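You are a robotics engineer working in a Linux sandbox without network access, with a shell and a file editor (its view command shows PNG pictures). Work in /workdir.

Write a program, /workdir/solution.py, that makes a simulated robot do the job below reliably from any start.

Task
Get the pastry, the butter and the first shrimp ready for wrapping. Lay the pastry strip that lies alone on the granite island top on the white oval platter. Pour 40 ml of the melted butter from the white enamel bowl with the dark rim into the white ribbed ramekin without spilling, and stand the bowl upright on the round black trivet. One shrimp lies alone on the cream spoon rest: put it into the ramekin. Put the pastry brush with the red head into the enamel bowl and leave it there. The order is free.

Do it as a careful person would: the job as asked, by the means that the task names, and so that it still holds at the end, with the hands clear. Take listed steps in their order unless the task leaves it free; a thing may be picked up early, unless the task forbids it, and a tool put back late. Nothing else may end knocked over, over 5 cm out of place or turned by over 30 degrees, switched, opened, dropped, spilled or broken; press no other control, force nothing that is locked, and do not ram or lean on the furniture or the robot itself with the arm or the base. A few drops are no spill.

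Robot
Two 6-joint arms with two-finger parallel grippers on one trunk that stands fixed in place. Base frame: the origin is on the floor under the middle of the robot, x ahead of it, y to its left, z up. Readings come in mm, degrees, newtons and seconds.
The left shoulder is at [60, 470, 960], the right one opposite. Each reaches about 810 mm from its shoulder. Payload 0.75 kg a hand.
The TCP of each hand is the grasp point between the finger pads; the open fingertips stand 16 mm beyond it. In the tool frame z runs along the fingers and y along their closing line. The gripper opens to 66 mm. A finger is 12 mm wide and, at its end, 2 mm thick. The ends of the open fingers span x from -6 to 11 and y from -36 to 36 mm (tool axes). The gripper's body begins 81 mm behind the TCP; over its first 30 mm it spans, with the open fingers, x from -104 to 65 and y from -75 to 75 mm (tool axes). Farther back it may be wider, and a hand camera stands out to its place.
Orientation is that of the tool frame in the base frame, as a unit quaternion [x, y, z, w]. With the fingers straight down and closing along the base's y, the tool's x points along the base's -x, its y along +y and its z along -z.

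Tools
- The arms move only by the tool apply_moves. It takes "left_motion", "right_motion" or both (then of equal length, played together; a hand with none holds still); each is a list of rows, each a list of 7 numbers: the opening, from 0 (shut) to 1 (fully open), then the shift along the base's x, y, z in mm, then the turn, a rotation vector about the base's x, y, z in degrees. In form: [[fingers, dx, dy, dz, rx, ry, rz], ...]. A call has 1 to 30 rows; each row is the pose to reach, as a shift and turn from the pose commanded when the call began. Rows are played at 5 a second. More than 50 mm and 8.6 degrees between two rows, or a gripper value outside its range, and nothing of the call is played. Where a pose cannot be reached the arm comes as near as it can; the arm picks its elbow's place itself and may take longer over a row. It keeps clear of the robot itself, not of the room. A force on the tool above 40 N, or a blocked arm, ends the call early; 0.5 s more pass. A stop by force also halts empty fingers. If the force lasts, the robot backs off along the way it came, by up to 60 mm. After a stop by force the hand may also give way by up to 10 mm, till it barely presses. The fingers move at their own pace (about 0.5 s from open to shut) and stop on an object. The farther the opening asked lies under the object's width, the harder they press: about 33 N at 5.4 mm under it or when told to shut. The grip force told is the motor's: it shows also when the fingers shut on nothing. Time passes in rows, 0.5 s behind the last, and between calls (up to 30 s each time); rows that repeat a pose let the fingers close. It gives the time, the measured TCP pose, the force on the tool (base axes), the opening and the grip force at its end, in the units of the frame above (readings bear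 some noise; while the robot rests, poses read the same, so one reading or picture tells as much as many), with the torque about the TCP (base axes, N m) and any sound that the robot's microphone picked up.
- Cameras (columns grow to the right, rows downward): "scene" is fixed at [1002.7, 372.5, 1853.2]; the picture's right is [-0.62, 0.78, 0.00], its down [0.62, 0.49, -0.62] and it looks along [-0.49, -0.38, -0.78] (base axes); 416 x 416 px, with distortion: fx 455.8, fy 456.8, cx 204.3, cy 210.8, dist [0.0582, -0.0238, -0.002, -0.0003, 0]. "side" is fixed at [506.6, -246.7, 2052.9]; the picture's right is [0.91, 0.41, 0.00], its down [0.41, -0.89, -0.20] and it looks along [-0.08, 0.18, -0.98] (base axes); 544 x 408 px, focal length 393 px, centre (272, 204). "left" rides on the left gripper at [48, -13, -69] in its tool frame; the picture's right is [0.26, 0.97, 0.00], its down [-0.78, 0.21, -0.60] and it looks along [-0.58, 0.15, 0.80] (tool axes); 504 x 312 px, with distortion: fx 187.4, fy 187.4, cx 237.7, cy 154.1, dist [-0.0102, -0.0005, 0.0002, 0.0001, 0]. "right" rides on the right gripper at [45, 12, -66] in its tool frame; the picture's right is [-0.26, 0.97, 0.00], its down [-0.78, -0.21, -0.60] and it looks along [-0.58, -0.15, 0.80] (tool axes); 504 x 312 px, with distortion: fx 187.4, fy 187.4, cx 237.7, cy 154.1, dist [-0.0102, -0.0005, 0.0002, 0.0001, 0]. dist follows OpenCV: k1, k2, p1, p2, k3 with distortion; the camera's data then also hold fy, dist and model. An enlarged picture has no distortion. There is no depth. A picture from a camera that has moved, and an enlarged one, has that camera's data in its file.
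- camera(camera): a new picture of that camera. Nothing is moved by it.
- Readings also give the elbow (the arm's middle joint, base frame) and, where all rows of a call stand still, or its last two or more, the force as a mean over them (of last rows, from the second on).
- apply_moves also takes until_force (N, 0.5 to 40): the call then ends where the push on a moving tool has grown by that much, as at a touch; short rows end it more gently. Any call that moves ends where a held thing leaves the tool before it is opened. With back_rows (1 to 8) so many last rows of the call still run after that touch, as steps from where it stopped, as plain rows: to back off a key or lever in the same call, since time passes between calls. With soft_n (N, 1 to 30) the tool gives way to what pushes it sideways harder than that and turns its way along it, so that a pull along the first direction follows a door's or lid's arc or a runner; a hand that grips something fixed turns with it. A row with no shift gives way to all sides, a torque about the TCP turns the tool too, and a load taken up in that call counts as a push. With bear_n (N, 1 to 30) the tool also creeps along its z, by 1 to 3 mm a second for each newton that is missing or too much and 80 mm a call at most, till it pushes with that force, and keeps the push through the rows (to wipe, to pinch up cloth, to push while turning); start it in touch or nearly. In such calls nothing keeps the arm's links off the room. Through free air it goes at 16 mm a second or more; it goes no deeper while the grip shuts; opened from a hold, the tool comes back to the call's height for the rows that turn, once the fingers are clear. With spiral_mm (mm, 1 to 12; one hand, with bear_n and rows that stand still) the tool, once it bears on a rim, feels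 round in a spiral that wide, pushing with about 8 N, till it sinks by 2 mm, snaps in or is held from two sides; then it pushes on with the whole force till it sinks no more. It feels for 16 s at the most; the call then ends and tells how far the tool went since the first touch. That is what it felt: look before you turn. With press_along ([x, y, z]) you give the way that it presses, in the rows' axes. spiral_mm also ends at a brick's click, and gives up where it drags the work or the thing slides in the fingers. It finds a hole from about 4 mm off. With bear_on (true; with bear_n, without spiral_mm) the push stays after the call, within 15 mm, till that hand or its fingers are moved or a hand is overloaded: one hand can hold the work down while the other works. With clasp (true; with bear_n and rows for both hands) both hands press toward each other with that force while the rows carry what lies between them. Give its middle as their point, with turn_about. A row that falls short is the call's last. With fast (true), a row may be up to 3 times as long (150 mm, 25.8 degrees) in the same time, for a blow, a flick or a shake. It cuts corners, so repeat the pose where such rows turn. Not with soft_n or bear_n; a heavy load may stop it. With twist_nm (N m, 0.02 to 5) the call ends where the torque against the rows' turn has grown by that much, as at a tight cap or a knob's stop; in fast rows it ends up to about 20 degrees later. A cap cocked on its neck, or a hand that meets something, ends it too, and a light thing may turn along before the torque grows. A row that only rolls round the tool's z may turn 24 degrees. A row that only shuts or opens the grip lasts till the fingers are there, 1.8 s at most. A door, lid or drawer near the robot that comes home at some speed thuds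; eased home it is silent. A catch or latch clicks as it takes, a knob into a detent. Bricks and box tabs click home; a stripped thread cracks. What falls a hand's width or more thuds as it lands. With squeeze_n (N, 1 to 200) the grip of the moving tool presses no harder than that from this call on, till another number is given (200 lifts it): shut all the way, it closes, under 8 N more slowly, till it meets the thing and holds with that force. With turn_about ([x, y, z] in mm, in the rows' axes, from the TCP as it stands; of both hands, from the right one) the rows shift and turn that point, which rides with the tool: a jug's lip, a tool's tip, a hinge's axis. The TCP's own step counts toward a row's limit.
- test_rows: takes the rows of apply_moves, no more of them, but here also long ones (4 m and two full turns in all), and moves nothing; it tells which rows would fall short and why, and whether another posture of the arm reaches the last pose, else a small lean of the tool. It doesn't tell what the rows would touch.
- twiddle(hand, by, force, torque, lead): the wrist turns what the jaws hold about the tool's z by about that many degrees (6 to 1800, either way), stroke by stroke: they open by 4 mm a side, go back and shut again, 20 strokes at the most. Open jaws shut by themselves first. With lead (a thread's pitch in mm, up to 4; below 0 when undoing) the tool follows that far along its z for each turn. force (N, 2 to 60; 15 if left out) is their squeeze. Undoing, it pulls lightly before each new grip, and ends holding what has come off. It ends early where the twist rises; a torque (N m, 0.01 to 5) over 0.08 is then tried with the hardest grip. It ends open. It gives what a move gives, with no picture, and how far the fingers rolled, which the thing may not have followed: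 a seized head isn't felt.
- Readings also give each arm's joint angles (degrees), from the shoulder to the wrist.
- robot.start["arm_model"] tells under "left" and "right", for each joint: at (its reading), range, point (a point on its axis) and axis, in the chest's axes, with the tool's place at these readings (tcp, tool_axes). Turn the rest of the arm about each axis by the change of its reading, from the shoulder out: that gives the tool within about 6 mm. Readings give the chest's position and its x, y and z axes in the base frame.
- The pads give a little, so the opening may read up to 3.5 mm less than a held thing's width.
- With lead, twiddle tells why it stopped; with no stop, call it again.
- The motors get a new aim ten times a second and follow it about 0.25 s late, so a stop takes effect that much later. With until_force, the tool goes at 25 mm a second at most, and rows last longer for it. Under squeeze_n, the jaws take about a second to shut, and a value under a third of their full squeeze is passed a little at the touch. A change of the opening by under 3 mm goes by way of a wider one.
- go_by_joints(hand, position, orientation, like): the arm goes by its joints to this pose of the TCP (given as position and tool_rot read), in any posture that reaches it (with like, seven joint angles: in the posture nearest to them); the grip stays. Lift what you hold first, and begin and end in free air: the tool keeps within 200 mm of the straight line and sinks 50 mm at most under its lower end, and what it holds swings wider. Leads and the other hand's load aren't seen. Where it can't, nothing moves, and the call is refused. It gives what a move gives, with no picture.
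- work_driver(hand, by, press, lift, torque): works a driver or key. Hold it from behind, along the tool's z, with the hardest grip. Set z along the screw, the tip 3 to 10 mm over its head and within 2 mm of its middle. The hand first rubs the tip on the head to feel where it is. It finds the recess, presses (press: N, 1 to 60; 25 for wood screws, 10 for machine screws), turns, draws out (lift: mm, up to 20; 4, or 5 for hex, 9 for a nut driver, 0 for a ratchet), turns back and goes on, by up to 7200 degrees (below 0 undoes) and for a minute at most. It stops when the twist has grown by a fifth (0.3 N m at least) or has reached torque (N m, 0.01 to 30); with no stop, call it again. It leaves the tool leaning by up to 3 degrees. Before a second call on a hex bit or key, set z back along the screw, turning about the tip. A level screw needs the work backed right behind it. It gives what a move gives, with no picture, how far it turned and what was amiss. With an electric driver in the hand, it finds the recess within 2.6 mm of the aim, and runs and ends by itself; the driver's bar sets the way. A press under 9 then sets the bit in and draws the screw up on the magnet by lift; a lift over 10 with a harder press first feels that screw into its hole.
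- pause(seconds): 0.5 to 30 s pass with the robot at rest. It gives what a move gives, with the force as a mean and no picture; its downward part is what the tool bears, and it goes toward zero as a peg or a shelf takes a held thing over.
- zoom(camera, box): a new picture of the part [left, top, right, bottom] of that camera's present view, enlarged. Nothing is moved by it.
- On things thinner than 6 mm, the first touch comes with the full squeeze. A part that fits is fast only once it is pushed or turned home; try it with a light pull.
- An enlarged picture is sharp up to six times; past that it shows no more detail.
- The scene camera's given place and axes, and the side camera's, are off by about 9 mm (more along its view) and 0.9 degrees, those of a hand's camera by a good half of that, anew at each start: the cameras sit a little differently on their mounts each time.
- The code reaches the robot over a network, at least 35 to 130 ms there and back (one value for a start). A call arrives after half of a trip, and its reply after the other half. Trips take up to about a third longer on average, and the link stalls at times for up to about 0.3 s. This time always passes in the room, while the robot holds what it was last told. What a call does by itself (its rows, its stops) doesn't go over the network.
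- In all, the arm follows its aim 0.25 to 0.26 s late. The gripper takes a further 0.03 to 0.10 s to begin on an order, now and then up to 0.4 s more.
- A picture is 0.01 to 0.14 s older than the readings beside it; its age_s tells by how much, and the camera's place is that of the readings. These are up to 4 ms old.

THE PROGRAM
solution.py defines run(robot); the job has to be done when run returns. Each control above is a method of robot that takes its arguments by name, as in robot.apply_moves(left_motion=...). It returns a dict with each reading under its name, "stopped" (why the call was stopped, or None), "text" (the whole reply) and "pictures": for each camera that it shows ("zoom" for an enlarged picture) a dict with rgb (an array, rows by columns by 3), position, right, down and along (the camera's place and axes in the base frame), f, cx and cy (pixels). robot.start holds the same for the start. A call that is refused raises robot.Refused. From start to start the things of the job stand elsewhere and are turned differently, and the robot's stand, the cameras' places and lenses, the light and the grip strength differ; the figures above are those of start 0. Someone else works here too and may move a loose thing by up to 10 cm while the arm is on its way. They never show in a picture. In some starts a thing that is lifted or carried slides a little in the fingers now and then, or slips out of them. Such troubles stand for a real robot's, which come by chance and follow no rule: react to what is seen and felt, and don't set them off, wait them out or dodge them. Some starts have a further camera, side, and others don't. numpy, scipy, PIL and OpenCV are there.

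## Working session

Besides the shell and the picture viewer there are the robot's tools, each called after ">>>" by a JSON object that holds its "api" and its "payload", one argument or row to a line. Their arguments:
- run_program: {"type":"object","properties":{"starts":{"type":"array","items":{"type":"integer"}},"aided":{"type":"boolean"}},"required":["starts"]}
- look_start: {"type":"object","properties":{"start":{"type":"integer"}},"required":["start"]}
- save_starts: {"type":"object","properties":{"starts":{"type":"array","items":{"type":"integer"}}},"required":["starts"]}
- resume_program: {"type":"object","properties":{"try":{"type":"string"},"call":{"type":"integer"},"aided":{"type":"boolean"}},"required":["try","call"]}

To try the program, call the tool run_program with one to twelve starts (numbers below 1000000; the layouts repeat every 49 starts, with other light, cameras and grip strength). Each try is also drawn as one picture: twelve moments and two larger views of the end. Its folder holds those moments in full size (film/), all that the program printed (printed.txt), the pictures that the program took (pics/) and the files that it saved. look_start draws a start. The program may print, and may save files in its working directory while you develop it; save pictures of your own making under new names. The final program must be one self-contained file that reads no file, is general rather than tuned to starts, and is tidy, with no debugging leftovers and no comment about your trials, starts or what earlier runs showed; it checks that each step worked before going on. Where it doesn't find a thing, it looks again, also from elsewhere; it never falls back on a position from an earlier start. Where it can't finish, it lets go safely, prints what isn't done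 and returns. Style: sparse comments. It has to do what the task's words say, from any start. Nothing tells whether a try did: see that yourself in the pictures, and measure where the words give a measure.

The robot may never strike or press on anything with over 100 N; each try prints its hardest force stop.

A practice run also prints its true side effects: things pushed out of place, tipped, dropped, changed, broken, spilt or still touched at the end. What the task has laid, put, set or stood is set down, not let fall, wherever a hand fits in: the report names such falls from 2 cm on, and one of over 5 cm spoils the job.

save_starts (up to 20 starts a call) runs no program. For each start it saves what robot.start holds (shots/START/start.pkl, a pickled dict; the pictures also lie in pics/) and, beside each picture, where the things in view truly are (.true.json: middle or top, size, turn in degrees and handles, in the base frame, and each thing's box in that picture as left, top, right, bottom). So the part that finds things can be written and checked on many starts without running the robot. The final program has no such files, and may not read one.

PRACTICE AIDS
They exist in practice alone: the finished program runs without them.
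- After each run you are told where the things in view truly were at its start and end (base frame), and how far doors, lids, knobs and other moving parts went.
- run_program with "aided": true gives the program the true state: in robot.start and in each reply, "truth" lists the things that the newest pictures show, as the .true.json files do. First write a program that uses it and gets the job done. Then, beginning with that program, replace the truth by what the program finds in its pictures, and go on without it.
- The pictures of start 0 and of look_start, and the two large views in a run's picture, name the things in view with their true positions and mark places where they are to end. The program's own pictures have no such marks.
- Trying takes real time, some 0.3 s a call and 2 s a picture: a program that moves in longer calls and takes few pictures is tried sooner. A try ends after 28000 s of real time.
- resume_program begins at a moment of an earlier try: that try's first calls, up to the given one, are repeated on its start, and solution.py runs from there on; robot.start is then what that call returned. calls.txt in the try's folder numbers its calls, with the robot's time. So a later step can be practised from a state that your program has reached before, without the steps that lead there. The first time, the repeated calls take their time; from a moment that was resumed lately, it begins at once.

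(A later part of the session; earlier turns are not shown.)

```bash
cd /workdir; awk '{n=substr($0,2,3)+0} n>=135 && n<=365' runs/035_start980/dev.txt | cut -c1-330
```

```text
[142 208.9]  point_camera(Plan(-0.2 left <[ 516.5  221.6 1095.8] x50 z154/9> | None)) -> None  
[145 208.9]  inspect_strip() -> pts2230@[584.5 244.7 924.1]  
[147 212.8]  point_camera(Plan(-0.0 left <[ 548.4  228.4 1062.6] x50 z154/9> | None)) -> None  
[150 212.8]  inspect(platter) -> <[605.  249.4 914. ] x90 z0/0> (0.94, 1.00) TRUE [610.0, 250.0, 928.0] -90.0 0 
[153 212.8]  strip_stays(views:sc,ri,le) -> True  
[153 212.8]  pastry_laid() -> True  
[153 212.8]  > pour_butter()
[155 217.7]    point_camera(Plan(-0.1 right <[ 397.6  -99.6 1070.2] x151 z170/38> | None)) -> None  
[158 217.7]    inspect(trivet) -> <[420.9 -73.2 914. ] x0 z0/0> (0.86, 1.00) TRUE [425.0, -72.0, 923.0] -90.0 0 
[160 223.6]    point_camera(Plan(-1.7 right <[ 537.4  -66.2 1044.6] x80 z145/55> | None)) -> None  
[163 223.6]    inspect(ramekin) -> <[596.   -0.4 914. ] x0 z0/0> (0.98, 1.00) TRUE [600.0, 0.0, 937.0] -90.0 0 
[165 229.2]    point_camera(Plan(-0.2 right <[ 595.  -250.3 1053.2] x63 z151/42> | None)) -> None  
[167 229.2]    inspect(bowl) -> <[ 658.4 -207.8  914. ] x0 z0/0> (0.93, 1.00) TRUE [661.0, -208.0, 953.0] -174.0 0 
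[167 229.2]    > take(bowl Plan(-8.0 right <[ 645.7 -280.   974.4] x-21 z138/5> | <[ 658.4 -207.8  914. ] x-100 z0/0>))
[168 231.6]      set_fingers(right 44) -> None <[ 592.6 -251.4 1053.8] x63 z151/42> w44.0 q[ 17.  26.  59.  15.  67. 135.] e[-0.1  0.1 -1.1  0.1  0.5  0. ] F[-6.5, -2.2, -0.2] 
[170 237.1]      point_camera(Plan(-4.0 left <[ 406.2  -59.  1177.5] x-45 z115/-45> | None)) -> None  
[175 247.2]      stays(bowl views:sc,ri,le) -> True (0.86, 1.00) shift 0.0 
[175 247.2]      stays(brush views:sc,ri,le) -> True (0.80, 1.00) shift 0.0 
[182 253.6]      stays(bowl views:sc,ri,le) -> True (0.90, 1.00) shift 0.0 
[182 253.6]      stays(brush views:sc,ri,le) -> True (0.31, 0.45) shift 0.0 
[182 253.6]      approach(right <[ 645.7 -280.   974.4] x-21 z138/5>) -> None err [-0.2 -0.8 -0.7] <[ 644.4 -281.3  998.7] x-22 z136/6> w44.0 q[  20.   26.   76.  -16.   36. -134.] e[ 0.2 -0.3 -0.1 -0.2  0.   0.3] F[-2.1, -1.4, 2.1] 
[191 263.1]      lower(right 974.40) -> 971.20 <[ 643.9 -279.2  971.2] x-21 z139/5> w44.0 q[  21.   28.   76.  -16.   36. -133.] e[-0.1 -1.4 -0.4  0.3 -0.1 -0.6] F[10.4, 3.7, 2.5] 
[192 264.7]      set_fingers(right 0 200) -> None <[ 644.  -277.2  972.8] x-21 z138/5> w6.4 q[  21.   28.   76.  -16.   36. -133.] e[-0.2 -1.3 -0.4  0.   0.1 -0.8] F[13.6, 5.6, 4.7] 
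[192 264.7]    < take -> right  
[195 273.5]    point_camera(Plan(-1.6 left <[ 512.7   32.7 1045.3] x-30 z144/-30> | None)) -> None  
[197 273.5]    inspect(ramekin) -> <[596.4   0.2 914. ] x0 z0/0> (0.99, 1.00) TRUE [600.0, 0.0, 937.0] -90.0 0 
[199 273.5]    regard(right) -> None (<[ 657.9 -215.6  965. ] x-96 z6/158>, (0.75, 0.85)) now <[ 657.9 -215.6  965. ] x-96 z6/158> held <[-47.6 -49.5  60.1] x76 z140/-26> TRUE [657.0, -213.0, 1005.0] -172.0 7 
[203 289.6]    point_camera(Plan(-0.9 left <[ 499.6   96.5 1050.1] x18 z125/-47> | None)) -> None  
[206 289.6]    regard(right) -> None (<[696.1 -60.8 974.6] x-97 z24/144>, (0.76, 0.88)) now <[696.1 -60.8 974.6] x-97 z24/144> held <[-47.1 -48.5  59. ] x80 z139/-26> TRUE [687.0, -51.0, 1011.0] -164.0 24 
[207 291.2]    STOPPED stopped in row 3 (right hand): the force on the tool passed its limit at 40 N (the readings are from after the stop); the commanded pose is now the measured one {'left': ([-0.5, -0.3, 1.9], [37.9, 12.9, 0.0, 90.6, 20.4, 22.5, -151.6]), 'right': ([-3.6, -3.1, 1.0], [37.8, 48.1, 0.0, 35.5, -38.4, 51.1, -127.
[209 293.4]    STOPPED stopped (right hand): the force on the tool passed its limit at 40 N (the readings are from after the stop); the commanded pose is now the measured one {'left': ([0.3, -0.3, 1.2], [37.9, 12.8, 0.0, 90.6, 21.3, 22.5, -152.3]), 'right': ([5.1, 3.3, 2.3], [37.8, 48.1, 0.0, 36.2, -38.6, 50.3, -127.7])}
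[209 293.4]    FAILED in pour_butter stopped in row 3 (right hand): the force on the tool passed its limit at 40 N (the readings are from after the stop); the commanded pose is now the measured one
[209 293.4]  > recover()
[222 305.4]    stays(ramekin views:sc,sc,sc,sc,sc,sc,le,ri) -> True (0.71, 0.72) shift 0.0 
[222 305.4]    stays(rest views:sc,sc,sc,sc,sc,sc,le,ri) -> True (0.99, 1.00) shift 0.0 
[222 305.4]    stays(platter views:sc,sc,sc,sc,sc,sc,le,ri) -> True (1.00, 1.00) shift 0.0 
[222 305.4]    stays(trivet views:sc,sc,sc,sc,sc,sc,le,ri) -> True (0.81, 0.90) shift 0.0 
[222 305.4]    stays(brush views:sc,sc,sc,sc,sc,sc,le,ri) -> True (0.62, 0.96) shift 0.0 
[222 305.4]  > pour_butter()
[224 313.1]    point_camera(Plan(-3.0 left <[ 537.2   91.5 1027.6] x-117 z137/-60> | None)) -> None  
[226 313.1]    inspect(ramekin) -> <[596.3   0.2 914. ] x0 z0/0> (0.75, 0.84) TRUE [600.0, 0.0, 937.0] -90.0 0 
[228 313.1]    regard(right) -> None (<[ 693.7  -63.4 1013.2] x-94 z26/152>, (0.58, 0.83)) now <[ 693.7  -63.4 1013.2] x-94 z26/152> held <[-49.9 -47.4  60.2] x78 z140/-25> TRUE [684.0, -53.0, 1053.0] -163.0 26 
[231 321.4]    point_camera(Plan(-0.4 left <[ 557.4  113.  1006.6] x-138 z125/-73> | None)) -> None  
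[233 321.4]    regard(right) -> None (<[ 688.   -77.1 1006.8] x-102 z26/141>, (0.58, 0.83)) now <[ 688.   -77.1 1006.8] x-102 z26/141> held <[-50.3 -46.   60. ] x78 z140/-25> TRUE [681.0, -64.0, 1046.0] -172.0 26 
[234 324.4]    STOPPED stopped in row 11 (right hand): the force on the tool passed its limit at 40 N (the readings are from after the stop); the commanded pose is now the measured one {'left': ([3.1, -0.5, 3.0], [24.3, 29.1, 0.0, 75.1, 55.0, 47.5, 51.7]), 'right': ([-0.6, -1.2, -0.8], [41.2, 48.2, 0.0, 37.8, -51.7, 56.5, -115.5
[236 326.2]    FAILED in pour_butter stopped in row 11 (right hand): the force on the tool passed its limit at 40 N (the readings are from after the stop); the commanded pose is now the measured one
[236 326.2]  > recover()
[237 327.6]    STOPPED stopped in row 4 (right hand): the force on the tool passed its limit at 40 N (the readings are from after the stop); the commanded pose is now the measured one {'left': ([-10.4, 4.2, -1.0], [24.4, 23.8, 0.0, 75.1, 54.8, 47.4, 51.9]), 'right': ([9.0, 9.3, 3.3], [41.1, 48.2, 0.0, 38.6, -51.7, 55.8, -116.1])
[239 329.8]    STOPPED stopped (right hand): the force on the tool passed its limit at 40 N (the readings are from after the stop); the commanded pose is now the measured one {'left': ([4.1, -2.5, 1.1], [24.4, 23.2, 0.0, 75.0, 54.8, 47.4, 52.2]), 'right': ([12.3, 10.9, 4.5], [41.1, 48.1, 0.0, 39.9, -51.6, 55.0, -116.7])}
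[239 329.8]    FAILED in recover stopped in row 4 (right hand): the force on the tool passed its limit at 40 N (the readings are from after the stop); the commanded pose is now the measured one
[239 329.8]  > recover()
[251 339.4]    stays(ramekin views:sc,sc,sc,sc,sc,sc,le,ri) -> True (0.72, 0.77) shift 0.0 
[251 339.4]    stays(rest views:sc,sc,sc,sc,sc,sc,le,ri) -> True (0.99, 1.00) shift 0.0 
[251 339.4]    stays(platter views:sc,sc,sc,sc,sc,sc,le,ri) -> True (1.00, 1.00) shift 0.0 
[251 339.4]    stays(trivet views:sc,sc,sc,sc,sc,sc,le,ri) -> True (0.74, 0.82) shift 0.0 
[251 339.4]    stays(brush views:sc,sc,sc,sc,sc,sc,le,ri) -> True (0.73, 1.00) shift 0.0 
[251 339.4]  > pour_butter()
[253 347.1]    point_camera(Plan(-3.0 left <[ 537.2   91.5 1027.6] x-117 z137/-60> | None)) -> None  
[255 347.1]    inspect(ramekin) -> <[596.1   0.1 914. ] x0 z0/0> (0.84, 0.92) TRUE [600.0, 0.0, 937.0] -90.0 0 
[257 347.1]    regard(right) -> None (<[ 687.9  -76.5 1012.2] x-102 z31/144>, (0.55, 0.83)) now <[ 687.9  -76.5 1012.2] x-102 z31/144> held <[-49.6 -46.8  61.3] x79 z141/-24> TRUE [677.0, -62.0, 1051.0] -169.0 31 
[260 355.5]    point_camera(Plan(-0.4 left <[ 557.2  112.9 1006.6] x-138 z125/-73> | None)) -> None  
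[262 355.5]    regard(right) -> None (<[687.5 -77.2 997.8] x-103 z25/140>, (0.59, 0.83)) now <[687.5 -77.2 997.8] x-103 z25/140> held <[-50.2 -45.5  61. ] x78 z140/-25> TRUE [681.0, -63.0, 1038.0] -173.0 25 
[266 358.9]    regard(right) -> None (<[699.7 -70.4 984.8] x-109 z31/144>, (0.72, 0.85)) now <[699.7 -70.4 984.8] x-109 z31/144> held <[-40.8 -51.6  65.9] x85 z143/-25> TRUE [687.0, -58.0, 1020.0] -174.0 32 
[267 358.9]    stays(ramekin views:le 12) -> True (0.69, 0.96) shift 0.0 
[267 358.9]    measure(left) -> None 0.0 ml tilt <[699.7 -70.4 984.8] x-109 z31/144> TRUE [687.0, -58.0, 1020.0] -174.0 32 
[268 360.8]    STOPPED stopped in row 4 (right hand): the force on the tool passed its limit at 40 N (the readings are from after the stop); the commanded pose is now the measured one {'left': ([1.3, 0.7, 0.2], [24.7, 29.9, 0.0, 73.9, 54.6, 47.8, 53.2]), 'right': ([-25.9, -22.4, -10.7], [41.2, 46.3, 0.0, 36.9, -49.1, 58.6, -119.
[270 362.9]    STOPPED stopped (right hand): the force on the tool passed its limit at 40 N (the readings are from after the stop); the commanded pose is now the measured one {'left': ([4.0, -1.4, 1.3], [24.7, 29.6, 0.0, 73.8, 54.5, 47.8, 53.1]), 'right': ([6.5, 5.7, 3.0], [41.1, 46.3, 0.0, 39.1, -49.1, 58.0, -119.7])}
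[271 366.0]    FAILED in pour_butter stopped in row 4 (right hand): the force on the tool passed its limit at 40 N (the readings are from after the stop); the commanded pose is now the measured one
[271 366.0]  > recover()
[283 375.2]    stays(ramekin views:sc,sc,sc,sc,sc,sc,le,ri) -> True (0.75, 0.79) shift 0.0 
[283 375.2]    stays(rest views:sc,sc,sc,sc,sc,sc,le,ri) -> True (0.99, 1.00) shift 0.0 
[283 375.2]    stays(platter views:sc,sc,sc,sc,sc,sc,le,ri) -> True (1.00, 1.00) shift 0.0 
[283 375.2]    stays(trivet views:sc,sc,sc,sc,sc,sc,le,ri) -> True (0.92, 1.00) shift 0.0 
[283 375.2]    stays(brush views:sc,sc,sc,sc,sc,sc,le,ri) -> True (0.64, 0.95) shift 0.0 
[283 375.2]  > pour_butter()
[285 383.1]    point_camera(Plan(-2.4 left <[ 549.9   91.3 1034.4] x-98 z139/-69> | None)) -> None  
[287 383.1]    inspect(ramekin) -> <[596.2   0.3 914. ] x0 z0/0> (0.87, 0.92) TRUE [600.0, 0.0, 937.0] -90.0 0 
[289 383.1]    regard(right) -> None (<[687.3 -81.7 997. ] x-101 z25/141>, (0.63, 0.84)) now <[687.3 -81.7 997. ] x-101 z25/141> held <[-44.  -48.8  66. ] x84 z143/-25> TRUE [680.0, -69.0, 1037.0] -169.0 26 
[289 383.1]    FAILED in pour_butter there is no room or reach to pour
[289 383.1]  > recover()
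[301 393.0]    stays(ramekin views:sc,sc,sc,sc,sc,sc,le,ri) -> True (0.75, 0.79) shift 0.0 
[301 393.0]    stays(rest views:sc,sc,sc,sc,sc,sc,le,ri) -> True (0.99, 1.00) shift 0.0 
[301 393.0]    stays(platter views:sc,sc,sc,sc,sc,sc,le,ri) -> True (1.00, 1.00) shift 0.0 
[301 393.0]    stays(trivet views:sc,sc,sc,sc,sc,sc,le,ri) -> True (0.90, 0.99) shift 0.0 
[301 393.0]    stays(brush views:sc,sc,sc,sc,sc,sc,le,ri) -> True (0.65, 0.95) shift 0.0 
[301 393.0]  > pour_butter()
[303 400.6]    point_camera(Plan(-2.4 left <[ 544.7   83.9 1038.2] x-114 z143/-62> | None)) -> None  
[305 400.6]    inspect(ramekin) -> <[596.    0.2 914. ] x0 z0/0> (0.80, 0.93) TRUE [600.0, 0.0, 937.0] -90.0 0 
[307 400.6]    regard(right) -> None (<[687.6 -81.9 994.5] x-101 z25/140>, (0.62, 0.84)) now <[687.6 -81.9 994.5] x-101 z25/140> held <[-44.4 -48.4  66.1] x84 z143/-25> TRUE [680.0, -69.0, 1034.0] -169.0 26 
[307 400.6]    FAILED in pour_butter there is no room or reach to pour
[307 400.6]  > recover()
[319 410.5]    stays(ramekin views:sc,sc,sc,sc,sc,sc,le,ri) -> True (0.74, 0.78) shift 0.0 
[319 410.5]    stays(rest views:sc,sc,sc,sc,sc,sc,le,ri) -> True (0.98, 1.00) shift 0.0 
[319 410.5]    stays(platter views:sc,sc,sc,sc,sc,sc,le,ri) -> True (1.00, 1.00) shift 0.0 
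[319 410.5]    stays(trivet views:sc,sc,sc,sc,sc,sc,le,ri) -> True (0.91, 0.99) shift 0.0 
[319 410.5]    stays(brush views:sc,sc,sc,sc,sc,sc,le,ri) -> True (0.65, 0.96) shift 0.0 
[319 410.5]  bowl_stands() -> False  
[319 410.5]  > stand_bowl()
[321 418.9]    point_camera(Plan(-1.2 left <[ 387.    -7.2 1055.6] x-110 z154/-69> | None)) -> None  
[323 418.9]    inspect(trivet) -> <[421. -73. 914.] x0 z0/0> (0.84, 0.98) TRUE [425.0, -72.0, 923.0] -90.0 0 
[325 418.9]    regard(right) -> None (<[687.6 -82.1 992.3] x-101 z25/140>, (0.61, 0.84)) now <[687.6 -82.1 992.3] x-101 z25/140> held <[-45.  -48.1  66.2] x84 z143/-25> TRUE [680.0, -69.0, 1033.0] -169.0 26 
[325 418.9]    > put(right Plan(-0.0 right <[ 412.4 -139.5  997. ] x-17 z143/13> | <[421. -73. 932.] x-100 z0/0>) 44 8)
[327 424.0]      point_camera(Plan(-1.6 left <[ 293.    78.5 1289.6] x-100 z134/-68> | None)) -> None  
[328 430.1]      STOPPED stopped in row 28 (right hand): the force on the tool passed its limit at 40 N (the readings are from after the stop); the commanded pose is now the measured one {'left': ([-0.7, 2.0, -3.0], [56.0, 1.9, 0.0, 54.2, 8.7, 79.6, 147.3]), 'right': ([-22.1, -21.3, -15.8], [42.1, 38.1, 0.0, 32.5, -30.2, 71.2, -
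[330 432.3]      STOPPED stopped (right hand): the force on the tool passed its limit at 40 N (the readings are from after the stop); the commanded pose is now the measured one {'left': ([-1.2, 1.9, -3.1], [56.0, 1.8, 0.0, 53.6, 8.4, 79.6, 147.4]), 'right': ([-21.8, -19.5, -14.9], [42.1, 38.0, 0.0, 34.3, -30.5, 71.2, -133.7])}
[330 432.3]      FAILED in approach stopped in row 28 (right hand): the force on the tool passed its limit at 40 N (the readings are from after the stop); the commanded pose is now the measured one
[330 432.3]  > recover()
[342 441.1]    stays(ramekin views:sc,sc,sc,sc,sc,sc,le,ri) -> True (0.96, 1.00) shift 0.0 
[342 441.1]    stays(rest views:sc,sc,sc,sc,sc,sc,le,ri) -> True (0.97, 1.00) shift 0.0 
[342 441.1]    stays(platter views:sc,sc,sc,sc,sc,sc,le,ri) -> True (1.00, 1.00) shift 0.0 
[342 441.1]    stays(trivet views:sc,sc,sc,sc,sc,sc,le,ri) -> True (0.58, 0.66) shift 0.0 
[342 441.1]    stays(brush views:sc,sc,sc,sc,sc,sc,le,ri) -> True (0.79, 1.00) shift 0.0 
[342 441.1]  bowl_stands() -> False  
[342 441.1]  > stand_bowl()
[345 451.3]    point_camera(Plan(-1.2 left <[ 363.9  -30.3 1057.3] x-27 z151/-48> | None)) -> None  
[347 451.3]    inspect(trivet) -> <[420.6 -73.7 914. ] x0 z0/0> (0.68, 0.79) TRUE [425.0, -72.0, 923.0] -90.0 0 
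[349 451.3]    regard(right) -> None (<[ 609.1  -71.9 1038.1] x-99 z19/131>, (0.53, 0.84)) now <[ 609.1  -71.9 1038.1] x-99 z19/131> held <[-45.3 -46.   66.5] x83 z143/-26> TRUE [607.0, -58.0, 1080.0] -170.0 19 
[349 451.3]    > put(right Plan(-0.0 right <[ 412.5 -138.9  997.3] x-18 z143/14> | <[420.6 -73.7 932. ] x-100 z0/0>) 44 8)
[351 456.5]      point_camera(Plan(-1.7 left <[ 245.1   10.1 1203.3] x-45 z127/-45> | None)) -> None  
[352 457.8]      STOPPED stopped in row 4 (right hand): the force on the tool passed its limit at 40 N (the readings are from after the stop); the commanded pose is now the measured one {'left': ([-0.9, 8.8, -8.0], [78.5, 0.7, 0.0, 77.3, -31.5, 58.1, -139.6]), 'right': ([-10.8, -8.5, -5.8], [42.1, 36.4, 0.0, 36.6, -30.4, 71.3, -
[354 459.6]      FAILED in approach stopped in row 4 (right hand): the force on the tool passed its limit at 40 N (the readings are from after the stop); the commanded pose is now the measured one
[354 459.6]  > recover()
[359 471.8]    FAILED in recover the arm has not followed its aim
[359 471.8]  > recover()
```

```bash
cd /workdir; cat src/g_plan.py
```

```text
# ---------------------------------------------------------------- planning

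Plan = collections.namedtuple("Plan", "score hand pose place", defaults=(None, None, None))
NO_PLAN = Plan(-np.inf)
FINGERTIPS = np.array([2.5, 0, 16])
HOVER = 5.0  # flat things are planned with the fingertips this far over the ground, which is then felt for


def combinations(*values):
    return [a.ravel() for a in np.meshgrid(*values, indexing="ij")]


def best(plans, purpose=None):
    plan = max([NO_PLAN, *plans], key=lambda plan: plan.score)
    if purpose and plan.pose is None and plan.place is None:
        raise Failed(f"there is no room or reach to {purpose}")
    return plan


def comfort(hand, T):
    """0 for poses far from the joints' limits and from a stretched elbow, down to minus infinity out of reach."""
    q = inverse(hand, T)
    slack = np.minimum(3 * joint_room(q), q[..., 2] - 25)
    return np.where(slack > 4, 2 * np.log(np.clip(slack, 4, 30) / 30), -np.inf)


def spare(hand, T, width, places):
    """By how much the arm keeps farther from things than it needs to."""
    centres, radii = arm_balls(hand, T)
    least = np.minimum((centres[..., 2] - radii).min(-1) - TOP, clearance(centres, places, radii)) - 6
    free = least > -2
    fingers = carry(T[free], np.concatenate(finger_points(width)))
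    least[free] = np.min([least[free], clearance(fingers, without(places, "rest")) - 4,
                          3 * clearance(fingers, only(places, "rest")) - 3], 0)
    return least


def safety(hand, T, width, places, heights=(0, 14, 45)):
    """0 for poses that the arm comes down to with room to spare, down to minus infinity if it would touch."""
    room = np.full(len(T), 12.0)
    for height in heights:
        free = room > -2
        room[free] = np.minimum(room[free], spare(hand, above(hand, T[free], height), width, places))
    return np.where(room > -2, np.interp(room, [-2, 0, 4, 12], [-8.5, -3, -0.5, 0]), -np.inf)


def ranked(hand, T, merit, width, places, count=1):
    """The indices and scores of the best tool poses, best first."""
    bound = merit + comfort(hand, T)
    order, score = np.argsort(-bound)[:np.isfinite(bound).sum()], np.full(len(T), -np.inf)
    for first in range(0, len(order), 300):
        part = order[first:first + 300]
        score[part] = bound[part] + safety(hand, T[part], width, places)
        if (score > bound[part[-1]] - 0.5).sum() >= count:
            break
    top = np.argsort(-score)[:min(count, np.isfinite(score).sum())]
    return zip(top, score[top])


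def plan_put(hand, held, spots, merit, width, places):
    """The best of the poses spots for a thing that has the pose held in the tool frame."""
    T = spots @ np.linalg.inv(held)
    return best(Plan(score, hand, T[i], spots[i]) for i, score in ranked(hand, T, merit, width, places))


def pinches(skews, banks):
    """Tool poses with the fingertips' middle at the origin that close across x, with their skew and bank."""
    skew, bank, lean, flip = combinations(skews, banks, np.arange(-75.0, 76, 3), [0.0, 180])
    return pose(np.zeros(3), spin(2, skew) @ spin(0, bank) @ attitude(0, lean, flip)) @ pose(-FINGERTIPS), skew, bank


def flat_pinches(point, along, places):
    """Pinches across a flat thing, with the fingertips just over what it lies on; their merits and skews."""
    grips, skew, _ = pinches(np.arange(-20.0, 21, 10), [0.0])
    T = pose([*point[:2], ground(point, places) + HOVER], spin(2, along)) @ grips
    T[:, 2, 3] += 6.5 * abs(T[:, 2, 0])
    return T, -(skew / 10) ** 2 - 3 * (1 + T[:, 2, 2]), skew


def rim_grips(radius, height, flare, slant, side):
    """Tool poses in a vessel's frame that pinch its wall at bearing 0, slanting along the wall."""
    return pose([radius, 0, height], spin(1, flare) @ spin(0, slant) @ spin(1, 180) @ spin(2, side))


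def around(place, step):
    yaw = np.arange(0.0, 360, step)
    return place @ pose(np.zeros(3), spin(2, yaw))


def plan_viewpoint(arm, point, places, distances, elevation, azimuth=None, others=None):
    """A pose from which a hand's camera sees a point, clear of the other arm (at the poses others)."""
    wanted = elevation, distances[0]
    around_it, elevation, roll, aside, distance = combinations(
        np.arange(0.0, 360, 15), wanted[0] + np.arange(-30, 13, 6.0), np.arange(0.0, 360, 30), [12.0, 22], distances)
    sight = attitude(around_it + 180, 90 - elevation, roll)
    R = sight @ spin(1, aside)
    T = pose(point - distance[:, None] * sight[:, :, 2] - R @ arm.mount[:3, 3], R)
    merit = -abs(elevation - wanted[0]) / 8 - (aside - 12) / 10 - 3 * np.log(distance / wanted[1])
    merit += comfort(arm.hand, T) - abs(arm.joints(T) - arm.q).max(1) / 120
    if azimuth is not None:
        merit -= (wrap(around_it - azimuth) / 25) ** 2 + abs(elevation - wanted[0]) / 4
    order = np.argsort(-merit)[:np.isfinite(merit).sum()]
    for first in range(0, len(order), 100):
        part = order[first:first + 100]
        free = (spare(arm.hand, T[part], FULL_OPENING, places) > 20) & (arm.other.gap_to(T[part], others) > 40)
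        if free.any():
            return Plan(merit[part[free][0]], arm.hand, T[part[free][0]])
    return NO_PLAN


# the pastry strip

STRIP_LENGTH, STRIP_SAG = 212.0, 170.0
DRAPE_LEAD = np.array([170.0, 115, 70, 40, 18, 0])[:, None]  # of the pinch, toward where the free end is to lie
DRAPE_HEIGHT = np.array([205.0, 165, 125, 85, 48, 15])


def plan_strip_grasp(points, places):
    """A pinch near one of the strip's ends; its place is the strip's middle, with x running away from that end."""
    plans = []
    for inset, hand in itertools.product((30, 50, 70), HANDS):
        for spot in strip_ends(points, inset):
            T, merit, _ = flat_pinches(spot[:3, 3], bearing(spot[:3, 0]), places)
            middle = spot @ pose([STRIP_LENGTH / 2 - inset, 0, 0])
            for i, score in ranked(hand, T, merit - (inset - 30) / 15, GRIPS["strip"].opening, places, 3):
                score += plan_drape(hand, np.linalg.inv(T[i]) @ middle, places).score
                plans.append(Plan(score, hand, T[i], middle))
    return best(plans, "take the pastry")


def plan_drape(hand, held, places):
    """The tool poses (place) that draw the hanging strip down onto the platter, and the one to let it go at."""
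    plans, pinch = [], carry(np.linalg.inv(held), FINGERTIPS[None])[0] * [1, 0, 0]
    pitch, yaw = combinations(np.arange(-30.0, 31, 6), [-8.0, 0, 8])
    for way in around(places["platter"] @ pose([0, 0, PLATTER_FLOOR + 3]), 180):
        spots = way @ pose(np.zeros(3), spin(2, yaw)) @ pose(pinch, spin(1, pitch)) @ pose(-pinch)
        end = plan_put(hand, held, spots, -abs(pitch) / 20 - abs(yaw) / 8, 30, places)
        for share, lean in itertools.product((1, 0.6, 0.2), (0, 12, 24, 36)) if end.hand else ():
            outward = lean * DRAPE_LEAD / DRAPE_LEAD[0] * unit(np.cross(end.pose[:3, 3] - SHOULDER[hand], UP))
            path = pose(end.pose[:3, 3] + share * DRAPE_LEAD * way[:3, 0], turn(outward) @ end.pose[:3, :3])
            path = above(hand, path, DRAPE_HEIGHT)
            strain = comfort(hand, path).min() - comfort(hand, end.pose)
            plans.append(Plan(end.score + strain - 10 * (1 - share) - lean / 30, hand, end.pose, path))
    return best(plans)


# the bowl

def bowl_pose(rim_centre, yaw, way, tilt):
    """The bowl at carrying height, tipped toward the bearing way."""
    R = spin(2, way) @ spin(1, tilt) @ spin(2, yaw - way)
    p = rim_centre - BOWL_HEIGHT * R[..., 2]
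    p[..., 2] = CARRY_HEIGHT - (R[..., 2, :] @ SHAPES["bowl"].skin.T).min(-1)
    return pose(p, R)


def pouring(ramekin, yaw, way, tilt):
    """The bowl tipped with its lip just short of the ramekin's middle."""
    back = 16 + BOWL_RIM * np.cos(np.radians(tilt))
    return bowl_pose(ramekin[:3, 3] - back[..., None] * heading(way), yaw, way, tilt)


def plan_pour(hand, held, places):
    """The score, the bowl's yaw and the bearing to pour toward, facing the other hand's camera."""
    way, offset = combinations(np.arange(-60.0, 61, 10), np.arange(90.0, 151, 15))
    score = -(way / 30) ** 2 - ((offset - 120) / 30) ** 2
    side = 1 if hand == "right" else -1
    way = side * (150 + way)
    for tilt in (25, 45, 62):
        bowls = pouring(places["ramekin"], way + side * offset, way, np.full(len(way), tilt))
        T = bowls @ np.linalg.inv(held)
        score += (comfort(hand, T) + safety(hand, T, 6, without(places, "bowl"), [0])) / 2
        score -= np.maximum(STRETCHED + 4 - inverse(hand, T)[:, 2], 0) / 3
        score[clearance(carry(bowls, SHAPES["bowl"].skin), without(places, "bowl")) < 8] = -np.inf
    i = score.argmax()
    return score[i], way[i] + side * offset[i], way[i]


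def plan_bowl_stand(hand, held, yaw, places):
    spots = around(places["trivet"] @ pose([0, 0, TRIVET_HEIGHT]), 10)
    merit = -abs(wrap(bearing(spots[:, :3, 0]) - yaw)) / 60
    return plan_put(hand, held, spots, merit, GRIPS["bowl"].opening, without(places, "bowl"))


def plan_bowl_grasp(places):
    """A pinch of the bowl's wall from which it can be poured and then stood on the trivet."""
    plans, bowls = [], around(places["bowl"], 5)
    for hand, slant, side in itertools.product(HANDS, (40, 25, 10), (-90, 90)):
        grip = rim_grips(73.4, 60.4, BOWL_FLARE, slant * (1 if hand == "right" else -1), side)
        score, yaw, _ = plan_pour(hand, np.linalg.inv(grip), places)
        score += plan_bowl_stand(hand, np.linalg.inv(grip), yaw, places).score - (40 - slant) / 20
        merit = score - abs(wrap(bearing(bowls[:, :3, 0]) - yaw)) / 60
        plans.append(plan_put(hand, np.linalg.inv(grip), bowls, merit, GRIPS["bowl"].opening, places))
    return best(plans, "take the bowl")


# the shrimp and the ramekin

RAMEKIN_LIFT, RAMEKIN_PLAY = 12.0, 40.0  # how high it is carried, and how far from its place it may be left


def shrimp_grasps(places):
    """The best pinches across the shrimp's body, were the ramekin not there; place is where the pinch turns it."""
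    grips, skew, bank = pinches(np.arange(-32, 33, 8.0), np.arange(-24, 25, 8.0))
    i, depth = combinations(range(1, 12), [4.0, 2.0, 0.0])
    upright = spin(2, bearing(np.gradient(SHRIMP, axis=0))[i]) @ spin(0, 180 * (places["shrimp"][2, 2] < 0))
    spots = places["shrimp"] @ pose(SHRIMP[i], upright) @ pose(-depth[:, None] * UP)
    T = (spots[:, None] @ grips).reshape(-1, 4, 4)
    merit = -((skew / 21) ** 2 + (bank / 21) ** 2 + (0.15 * (4 - depth) ** 2 + 0.07 * (i - 5.5) ** 2)[:, None]).ravel()
    plans = []
    for hand in HANDS:
        for k, _ in ranked(hand, T, merit, GRIPS["shrimp"].opening, without(places, "shrimp", "ramekin"), 200):
            spot, turned = spots[k // len(grips)], pose(np.zeros(3), spin(2, skew[k % len(grips)]))
            plans.append(Plan(merit[k], hand, T[k], spot @ turned @ np.linalg.inv(spot) @ places["shrimp"]))
    return plans


def free_grasps(grasps, places, count):
    for hand, group in itertools.groupby(grasps, lambda plan: plan.hand):
        merit, _, T, turned = map(np.array, zip(*group))
        for i, score in ranked(hand, T, merit, GRIPS["shrimp"].opening, without(places, "shrimp"), count):
            yield Plan(score, hand, T[i], turned[i])


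def plan_shrimp_grasp(grasps, places):
    """The best pinch with which the shrimp can also be put into the ramekin."""
    return best(Plan(score + plan_shrimp_put(hand, np.linalg.inv(T) @ turned, places).score / 2, hand, T, turned)
                for score, hand, T, turned in free_grasps(grasps, places, 4))


def plan_shrimp_put(hand, held, places):
    yaw, roll, pitch, drop = combinations(np.arange(0.0, 360, 15), *[np.arange(-36.0, 37, 12)] * 2, np.arange(0, 31, 6))
    R = spin(2, yaw) @ spin(0, roll + 180 * (held[2, 2] > 0)) @ spin(1, pitch)
    body = SHRIMP @ np.swapaxes(R, 1, 2)
    p = places["ramekin"][:3, 3] - R @ SHRIMP_MIDDLE
    p[:, 2] = places["ramekin"][2, 3] + RAMEKIN_FLOOR + 8 + drop - body[..., 2].min(1)
    fall = drop + body[..., 2].mean(1) - body[..., 2].min(1)
    return plan_put(hand, held, pose(p, R), -(fall / 12) ** 2, 24, without(places, "shrimp"))


def plan_ramekin_move(target, places):
    """A pinch of the ramekin's rim with which it can be set down at the target."""
    slant, side, depth = combinations(np.arange(-52.0, 53, 4), [-90.0, 90], [4.0, 1, -2])
    grips = pose(-depth[:, None] * UP) @ rim_grips(42, RAMEKIN_HEIGHT, 0, slant, side) @ pose(FINGERTIPS * [-1, 0, 0])
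    T = (around(places["ramekin"], 10)[:, None] @ grips).reshape(-1, 4, 4)
    shift, width, plans = target - places["ramekin"][:3, 3], GRIPS["ramekin"].opening, []
    for hand in HANDS:
        merit = comfort(hand, shifted(T, shift)) - np.tile(abs(slant) / 40 + (4 - depth) / 4, 36)
        for share, height in ((1, 0), (0.5, RAMEKIN_LIFT)):
            free = np.isfinite(merit)
            merit[free] += safety(hand, shifted(T[free], share * shift), width, without(places, "ramekin"), [height])
        plans += [Plan(score, hand, T[i], places["ramekin"]) for i, score in ranked(hand, T, merit, width, places)]
    return best(plans)


def plan_room_for_shrimp(grasps, places):
    """Where the ramekin had best stand while the shrimp is taken."""
    home, options = places["ramekin"], []
    for distance, way in zip(*combinations([22, 33, 60, 80, 100, 125], np.arange(0, 360, 15))):
        path = shifted(home, np.linspace(15, distance, 5)[:, None] * heading(way))
        if clearance(carry(path, SHAPES["ramekin"].skin), without(places, "ramekin")).min() > 6:
            cost = distance / 100 + 0.7 * (distance > RAMEKIN_PLAY)
            options.append((best(free_grasps(grasps, {**places, "ramekin": path[-1]}, 1)).score - cost, cost, path[-1]))
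    plans = [plan_shrimp_grasp(grasps, places)._replace(place=home)]
    for score, cost, spot in sorted(options, key=lambda option: -option[0]):
        if score > best(plans).score + 0.5 and (len(plans) < 9 or best(plans) is NO_PLAN):
            score = plan_ramekin_move(spot[:3, 3], places).score / 2 - cost
            plans.append(Plan(score + plan_shrimp_grasp(grasps, {**places, "ramekin": spot}).score, place=spot))
    return best(plans, "take the shrimp").place[:3, 3]


# the brush

def plan_brush_put(hand, held, places):
    """The head on the bowl's floor, the handle over its rim."""
    pitch, roll = combinations([34.0, 29, 39, 44], [0.0, -9, 9, -18, 18])
    tip = [28, 0, 7] + (2 * np.maximum(34 - pitch, 0) + abs(roll) / 4)[:, None] * UP
    spots = around(places["bowl"], 10)[:, None] @ pose(tip, spin(1, pitch) @ spin(0, roll)) @ pose([-BRUSH_LENGTH, 0, 0])
    merit = np.tile(-abs(pitch - 34) / 4 - abs(roll) / 7, len(spots))
    return plan_put(hand, held, spots.reshape(-1, 4, 4), merit, 34, without(places, "brush"))


def plan_brush_grasp(places):
    plans, brush = [], places["brush"]
    for hand, along in itertools.product(HANDS, (-58, -74)):
        pinch = brush[:3, 3] + along * brush[:3, 0]
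        T, merit, skew = flat_pinches(pinch, bearing(brush[:3, 0]), places)
        merit -= abs(along + 58) / 20
        for i, score in ranked(hand, T, merit, GRIPS["brush"].opening, without(places, "brush"), 15):
            turned = pose(pinch, spin(2, skew[i])) @ shifted(brush, -pinch)
            score += plan_brush_put(hand, np.linalg.inv(shifted(T[i], -HOVER * UP)) @ turned, places).score
            plans.append(Plan(score, hand, T[i], turned))
    return best(plans, "take the brush")
```

```bash
cd /workdir; cat src/b_kin.py; cat dev/a38.py; cat dev/rep.py
```

```text
# ---------------------------------------------------------------- kinematics

SHOULDER = {"left": np.array([60.0, 470, 960]), "right": np.array([60.0, -470, 960])}
MIRROR = {"left": np.array([-1, 1, 1, -1, 1, -1]), "right": np.ones(6)}
UPPER, FORE, WRIST, CRANK = 305.85, 300.0, 200.0, 11.23
JOINT_LOW = np.array([-170, -100, 19, -165, 12, -168])
JOINT_HIGH = np.array([170, 68.5, 170, 165, 123, 168])


def skeleton(hand, q):
    """Elbow, wrist and tool pose at the joint angles q."""
    q = np.asarray(q, float)
    base = spin(2, q[..., 0])
    fore = base @ spin(1, q[..., 1] + q[..., 2])
    R = fore @ spin(2, q[..., 3]) @ spin(1, q[..., 4]) @ spin(2, q[..., 5])
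    elbow = SHOULDER[hand] + UPPER * (base @ spin(1, q[..., 1] + CRANK))[..., 2]
    wrist = elbow + FORE * fore[..., 2]
    return elbow, wrist, pose(wrist + WRIST * R[..., 2], R)


def forward(hand, q):
    return skeleton(hand, q)[2]


def inverse(hand, T):
    """Elbow-up joint angles; a pose out of reach gives a straight elbow."""
    w = T[..., :3, 3] - WRIST * T[..., :3, 2] - SHOULDER[hand]
    span = np.linalg.norm(w, axis=-1)
    bend = np.arccos(np.clip((span ** 2 - UPPER ** 2 - FORE ** 2) / (2 * UPPER * FORE), -1, 1))
    tilt = np.arccos(w[..., 2] / span) - np.arctan2(FORE * np.sin(bend), UPPER + FORE * np.cos(bend))
    q = [bearing(w), np.degrees(tilt) - CRANK, np.degrees(bend) + CRANK]
    M = np.swapaxes(spin(2, q[0]) @ spin(1, q[1] + q[2]), -1, -2) @ T[..., :3, :3]
    q += [np.degrees(np.arctan2(M[..., 1, 2], M[..., 0, 2])),
          np.degrees(np.arccos(np.clip(M[..., 2, 2], -1, 1))),
          np.degrees(np.arctan2(M[..., 2, 1], -M[..., 2, 0]))]
    return np.stack(q, -1)


def joint_room(q):
    return np.minimum(q - JOINT_LOW, JOINT_HIGH - q).min(-1)


def raised(hand, q, height):
    """The joint angles after the shoulder alone has lifted the hand by about that much."""
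    reach = np.linalg.norm((forward(hand, q)[..., :3, 3] - SHOULDER[hand])[..., :2], axis=-1)
    return q - np.degrees(height / reach)[..., None] * [0, 1, 0, 0, 0, 0]


def above(hand, T, height):
    return forward(hand, raised(hand, inverse(hand, T), height))
exec(open('/workdir/dev/rep.py').read())
np.set_printoptions(precision=2)
for x in sys.argv[1:]:
    name,a,b=x.split(':'); r=Run(name); print(name)
    for m in motions(r):
        if int(a)<=m['n']<=int(b):
            h=m['hand']; print(m['n'],h,'q0',m['q0'],'e0',(m['aim0']-m['q0'])[:3],'F0',m['prev'][h+'_ft_force'],'->',m['q'][:3],m['rp'][h+'_ft_force'],(m['rp']['stopped'] or '')[:20])
            if m['rp']['stopped']: print('   aims-q0',' '.join(str((a-m['q0'])[[0,1,2,4]]) for a in m['aims'][:14]))
exec(open('/workdir/dev/lib.py').read())
from PIL import Image
class Run:
    def __init__(s,name):
        s.dir=f'/workdir/runs/{name}'; s.log=pickle.load(open(s.dir+'/log.pkl','rb')); s.calls=s.log['calls']; s.off=s.log.get('offset',0)
        files=sorted((f for f in glob.glob(s.dir+'/pics/*.png') if not os.path.basename(f).startswith('000_')),key=lambda f:(int(os.path.basename(f).split('_')[0]),f))
        s.meta={v['n']:v for v in s.log['views']}
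        ns=[n+1+s.off for n,c in enumerate(s.calls) if c[0] in('camera','zoom') and not isinstance(c[2],str)]
        if len(files)!=len(ns): print('pics',len(files),'calls',len(ns))
        s.file=dict(zip(ns,files))
    def call(s,n): return s.calls[n-1-s.off]
    def reply(s,n): return s.call(n)[2]
    def view(s,n):
        m=s.meta[n]; p=dict(list(s.reply(n)['pictures'].values())[0]); p['rgb']=np.array(Image.open(s.file[n]).convert('RGB'))
        v=View(p,m['name']); v.T,v.q,v.n=m['T'],m['q'],n
        for h,(T,w,load,held) in m['tools'].items(): v.hide(h,T,w)
        return v
    def views(s,n):
        "the run of pictures that ends at call n"
        ns=[]
        while n in s.meta: ns.insert(0,n); n-=1
        return [s.view(k) for k in ns]
    def places(s,n): return s.meta[max(k for k in s.meta if k<=n)]['places']
    def tools(s,n): return s.meta[max(k for k in s.meta if k<=n)]['tools']
    def loads(s,n): return {l:T@held for T,w,l,held in s.tools(n).values() if l in SHAPES}
    def truth(s,n): 
        out={}
        for c in s.calls[:n-s.off]:
            if not isinstance(c[2],str):
                for t in c[2].get('truth',[]): out[t['name']]=t
        return out
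def tile(ims,out,n=4,size=330,labels=None):
    mont([cv2.resize(i,None,fx=size/max(i.shape[:2]),fy=size/max(i.shape[:2]),interpolation=cv2.INTER_AREA) for i in ims],out,n,labels)
def shade(v,pts=(),gam=0.8):
    im=over(v,pts,1.0,gam); im[cv2.morphologyEx(v.hidden,cv2.MORPH_GRADIENT,np.ones((3,3),np.uint8))>0]=(255,128,0); return im
def motions(r):
    "per moving call: n, hand, aims (rows), q before, reply"
    cmd={h:told(r.log['start'],h) for h in HANDS}; prev=r.log['start']; out=[]
    for n,(c,kw,rp) in enumerate(r.calls,1+r.off):
        if isinstance(rp,str) or 'left_position' not in rp: continue
        if c=='go_by_joints': cmd[kw['hand']]=pose(kw['position'],Rotation.from_quat(kw['orientation']).as_matrix())
        if c=='apply_moves':
            for h in HANDS:
                if h+'_motion' in kw:
                    m=np.array(kw[h+'_motion']); Ts=pose(cmd[h][:3,3]+m[:,1:4],turn(m[:,4:])@cmd[h][:3,:3])
                    out.append(dict(n=n,hand=h,aims=inverse(h,Ts),aim0=inverse(h,cmd[h]),q0=qof(prev,h),q=qof(rp,h),rp=rp,prev=prev,fingers=m[:,0]))
                    cmd[h]=told(rp,h) if rp['stopped'] else Ts[-1]
        prev=rp
    return out
```

```bash
cd /workdir; python3 dev/a38.py 035_start980:200:360 2>&1 | grep -v " left " | cut -c1-420
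```

```text
035_start980
200 right q0 [  20.6   23.1   75.9  -15.7   36.  -134.3] e0 [ 0.   -3.08 -0.44] F0 [14.6, 5.8, -3.7] -> [37.7 37.7 36.1] [-23.5, -19.0, -14.9] 
201 right q0 [  37.7   37.7   36.1  -34.3   58.  -134. ] e0 [ 0.03 -0.4  -1.9 ] F0 [-23.5, -19.0, -14.9] -> [37.7 48.6 34.8] [-20.1, -16.0, -5.5] 
207 right q0 [  37.8   48.7   34.6  -38.4   50.9 -126.9] e0 [-0.07 -1.15 -0.4 ] F0 [-13.2, -10.5, -3.4] -> [37.8 48.1 35.5] [-3.6, -3.1, 1.0] stopped in row 3 (ri
   aims-q0 [-0.07 -3.6  -0.45  0.03] [-0.07 -4.69 -0.45  0.9 ] [-0.07 -5.76 -0.45  1.76] [-0.07 -6.83 -0.45  2.63] [-0.11 -6.83 -0.45  2.  ] [-0.38 -6.83 -0.45 -0.78] [-0.66 -6.83 -0.45 -3.56] [-0.66 -4.05 -0.47 -3.56] [-0.66 -4.05  1.22 -4.85] [-0.66 -4.05  2.91 -6.14] [-0.66 -4.05  4.6  -7.44] [-0.66 -4.05  4.6  -7.44] [-0.66 -4.05  4.6  -7.44]
211 right q0 [  37.8   48.1   36.3  -38.6   50.2 -127.7] e0 [-0.11 -3.51 -1.05] F0 [4.7, 4.6, 1.2] -> [37.8 46.4 34.3] [2.2, 0.9, -11.1] 
229 right q0 [  37.8   45.8   33.9  -38.1   51.2 -128.9] e0 [-0.12 -3.98 -3.95] F0 [10.5, 7.8, -4.2] -> [39.9 47.7 30.9] [-18.1, -16.2, -7.4] 
234 right q0 [  40.    47.8   30.8  -44.1   59.8 -121.3] e0 [ 0.02 -2.11 -3.42] F0 [-12.5, -11.0, -4.8] -> [41.2 48.2 37.8] [-0.6, -1.2, -0.8] stopped in row 11 (r
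   aims-q0 [ 0.01 -3.02 -8.34  2.9 ] [ 0.01 -3.21 -9.25  3.71] [  0.01  -3.36 -10.22   4.54] [  0.6   -3.41 -10.11   4.33] [  1.14  -3.23 -10.43   4.38] [ 1.13 -2.5  -5.8   1.9 ] [ 1.13 -3.42 -1.79 -0.11] [ 1.13 -4.08  1.71 -1.93] [ 1.13 -4.6   4.92 -3.64] [ 1.13 -4.6   4.92 -3.64] [ 1.13 -4.6   4.92 -3.64]
   aims-q0 [-0.1  -4.85 -0.71  0.  ] [-0.1  -6.4  -0.71  0.  ] [-0.1  -7.96 -0.71  0.  ] [-0.1  -9.52 -0.71  0.  ] [-0.1  -9.52 -0.71  0.  ] [-0.1  -9.52 -0.71  0.  ] [-0.1  -9.52 -0.71  0.  ]
241 right q0 [  41.1   48.1   39.9  -51.7   55.  -116.7] e0 [-0.11 -3.58 -0.6 ] F0 [8.6, 7.9, 3.4] -> [41.1 45.1 38. ] [19.2, 16.2, -1.5] 
258 right q0 [  41.1   44.7   38.   -50.7   55.9 -118.4] e0 [-0.08 -4.45 -2.63] F0 [13.1, 11.8, -1.7] -> [40.1 48.8 29.6] [3.3, 2.9, 3.1] 
263 right q0 [  40.1   48.9   29.7  -43.7   60.9 -121.2] e0 [-0.19 -0.62 -5.95] F0 [1.9, 2.5, 2.1] -> [41.1 48.3 36. ] [20.8, 17.0, 3.5] 
268 right q0 [  41.1   48.3   36.   -50.2   57.2 -116.9] e0 [ 0.06 -3.67 -2.39] F0 [20.8, 17.0, 3.5] -> [41.2 46.3 36.9] [-25.9, -22.4, -10.7] stopped in row 4 (ri
   aims-q0 [ 0.06 -5.25 -2.75  1.27] [ 0.06 -5.96 -3.47  2.2 ] [ 0.06 -6.64 -4.2   3.14] [ 0.06 -7.32 -4.94  4.09] [-0.58 -7.49 -4.66  2.59] [-0.92 -7.66 -4.39  1.71] [-0.91 -5.84 -3.88  1.24] [-0.91 -6.16 -2.09  0.23] [-0.91 -6.45 -0.37 -0.74] [-0.91 -6.45 -0.37 -0.74] [-0.91 -6.45 -0.37 -0.74]
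271 right q0 [  41.1   46.3   39.1  -49.1   58.  -119.7] e0 [-0.08 -3.6  -0.65] F0 [6.5, 5.7, 3.0] -> [38. 48. 28.] [-10.5, -8.7, -2.8] 
273 right q0 [  38.    48.    28.   -35.2   61.6 -133.8] e0 [-0.11 -2.32 -2.8 ] F0 [-8.7, -7.3, -2.8] -> [38.  48.1 28. ] [-8.5, -6.1, -2.0] 
291 right q0 [  37.9   48.3   27.9  -35.3   61.5 -133.7] e0 [-0.01 -2.62 -2.7 ] F0 [-4.5, -3.3, -2.3] -> [37.9 48.3 27.9] [-5.4, -4.0, -1.3] 
309 right q0 [  37.9   48.5   27.9  -35.3   61.4 -133.7] e0 [-0.01 -2.82 -2.7 ] F0 [-3.0, -2.7, -1.6] -> [37.9 48.5 27.9] [-3.3, -2.8, -2.0] 
328 right q0 [  37.9   48.7   27.9  -35.4   61.4 -133.7] e0 [-0.01 -3.02 -2.7 ] F0 [-0.4, -1.1, -1.7] -> [42.1 38.1 32.5] [-22.1, -21.3, -15.8] stopped in row 28 (r
   aims-q0 [-0.01 -3.38 -6.58  2.41] [-0.01 -3.43 -7.36  2.72] [-0.01 -3.44 -8.18  3.05] [-0.02 -3.71 -9.81  5.67] [ -0.02  -3.33 -12.71   7.79] [ -0.02  -2.41 -16.67  10.38] [ -0.03  -3.46 -16.67  11.28] [ -0.03  -4.5  -16.67  12.19] [ -0.03  -5.54 -16.67  13.1 ] [ -0.03  -6.58 -16.67  14.  ] [ -0.03  -7.61 -16.67  14.91] [ -0.03  -8.65 -16.67  15.82] [ -0.04  -9.68 -16.67  16.72] [ -0.04 -10.71 -16.67  17.62]
332 right q0 [  42.1   38.1   34.2  -30.5   71.2 -133.7] e0 [-0.05 -3.45 -0.25] F0 [-18.4, -17.5, -14.3] -> [42.1 38.1 34.2] [-10.2, -9.9, -7.7] 
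352 right q0 [  42.1   38.3   34.   -30.4   71.3 -133.7] e0 [-0.05 -3.71  0.03] F0 [-3.4, -3.4, -3.3] -> [42.1 36.4 36.6] [-10.8, -8.5, -5.8] stopped in row 4 (ri
   aims-q0 [-0.05 -3.71  0.03 -0.89] [-0.05 -6.79 -0.8   1.06] [-0.05 -7.5  -1.46  2.28] [-0.05 -8.19 -2.13  3.49] [-0.05 -8.87 -2.83  4.71] [-0.05 -9.54 -3.54  5.95] [ -0.05 -10.19  -4.28   7.19] [ -0.06 -10.83  -5.05   8.45] [  0.08 -10.8   -5.09   8.48] [  0.84 -10.77  -5.12   8.97] [  1.61 -10.75  -5.17   9.47] [  2.38 -10.71  -5.24   9.98] [ 2.35 -9.29 -3.64  8.21] [ 2.35 -9.86 -0.54  5.99]
356 right q0 [  42.1   36.8   38.3  -30.6   71.  -135.6] e0 [-0.05 -3.45 -0.05] F0 [-22.9, -20.5, -15.3] -> [42.1 36.8 38.2] [-19.6, -17.5, -13.8] 
```

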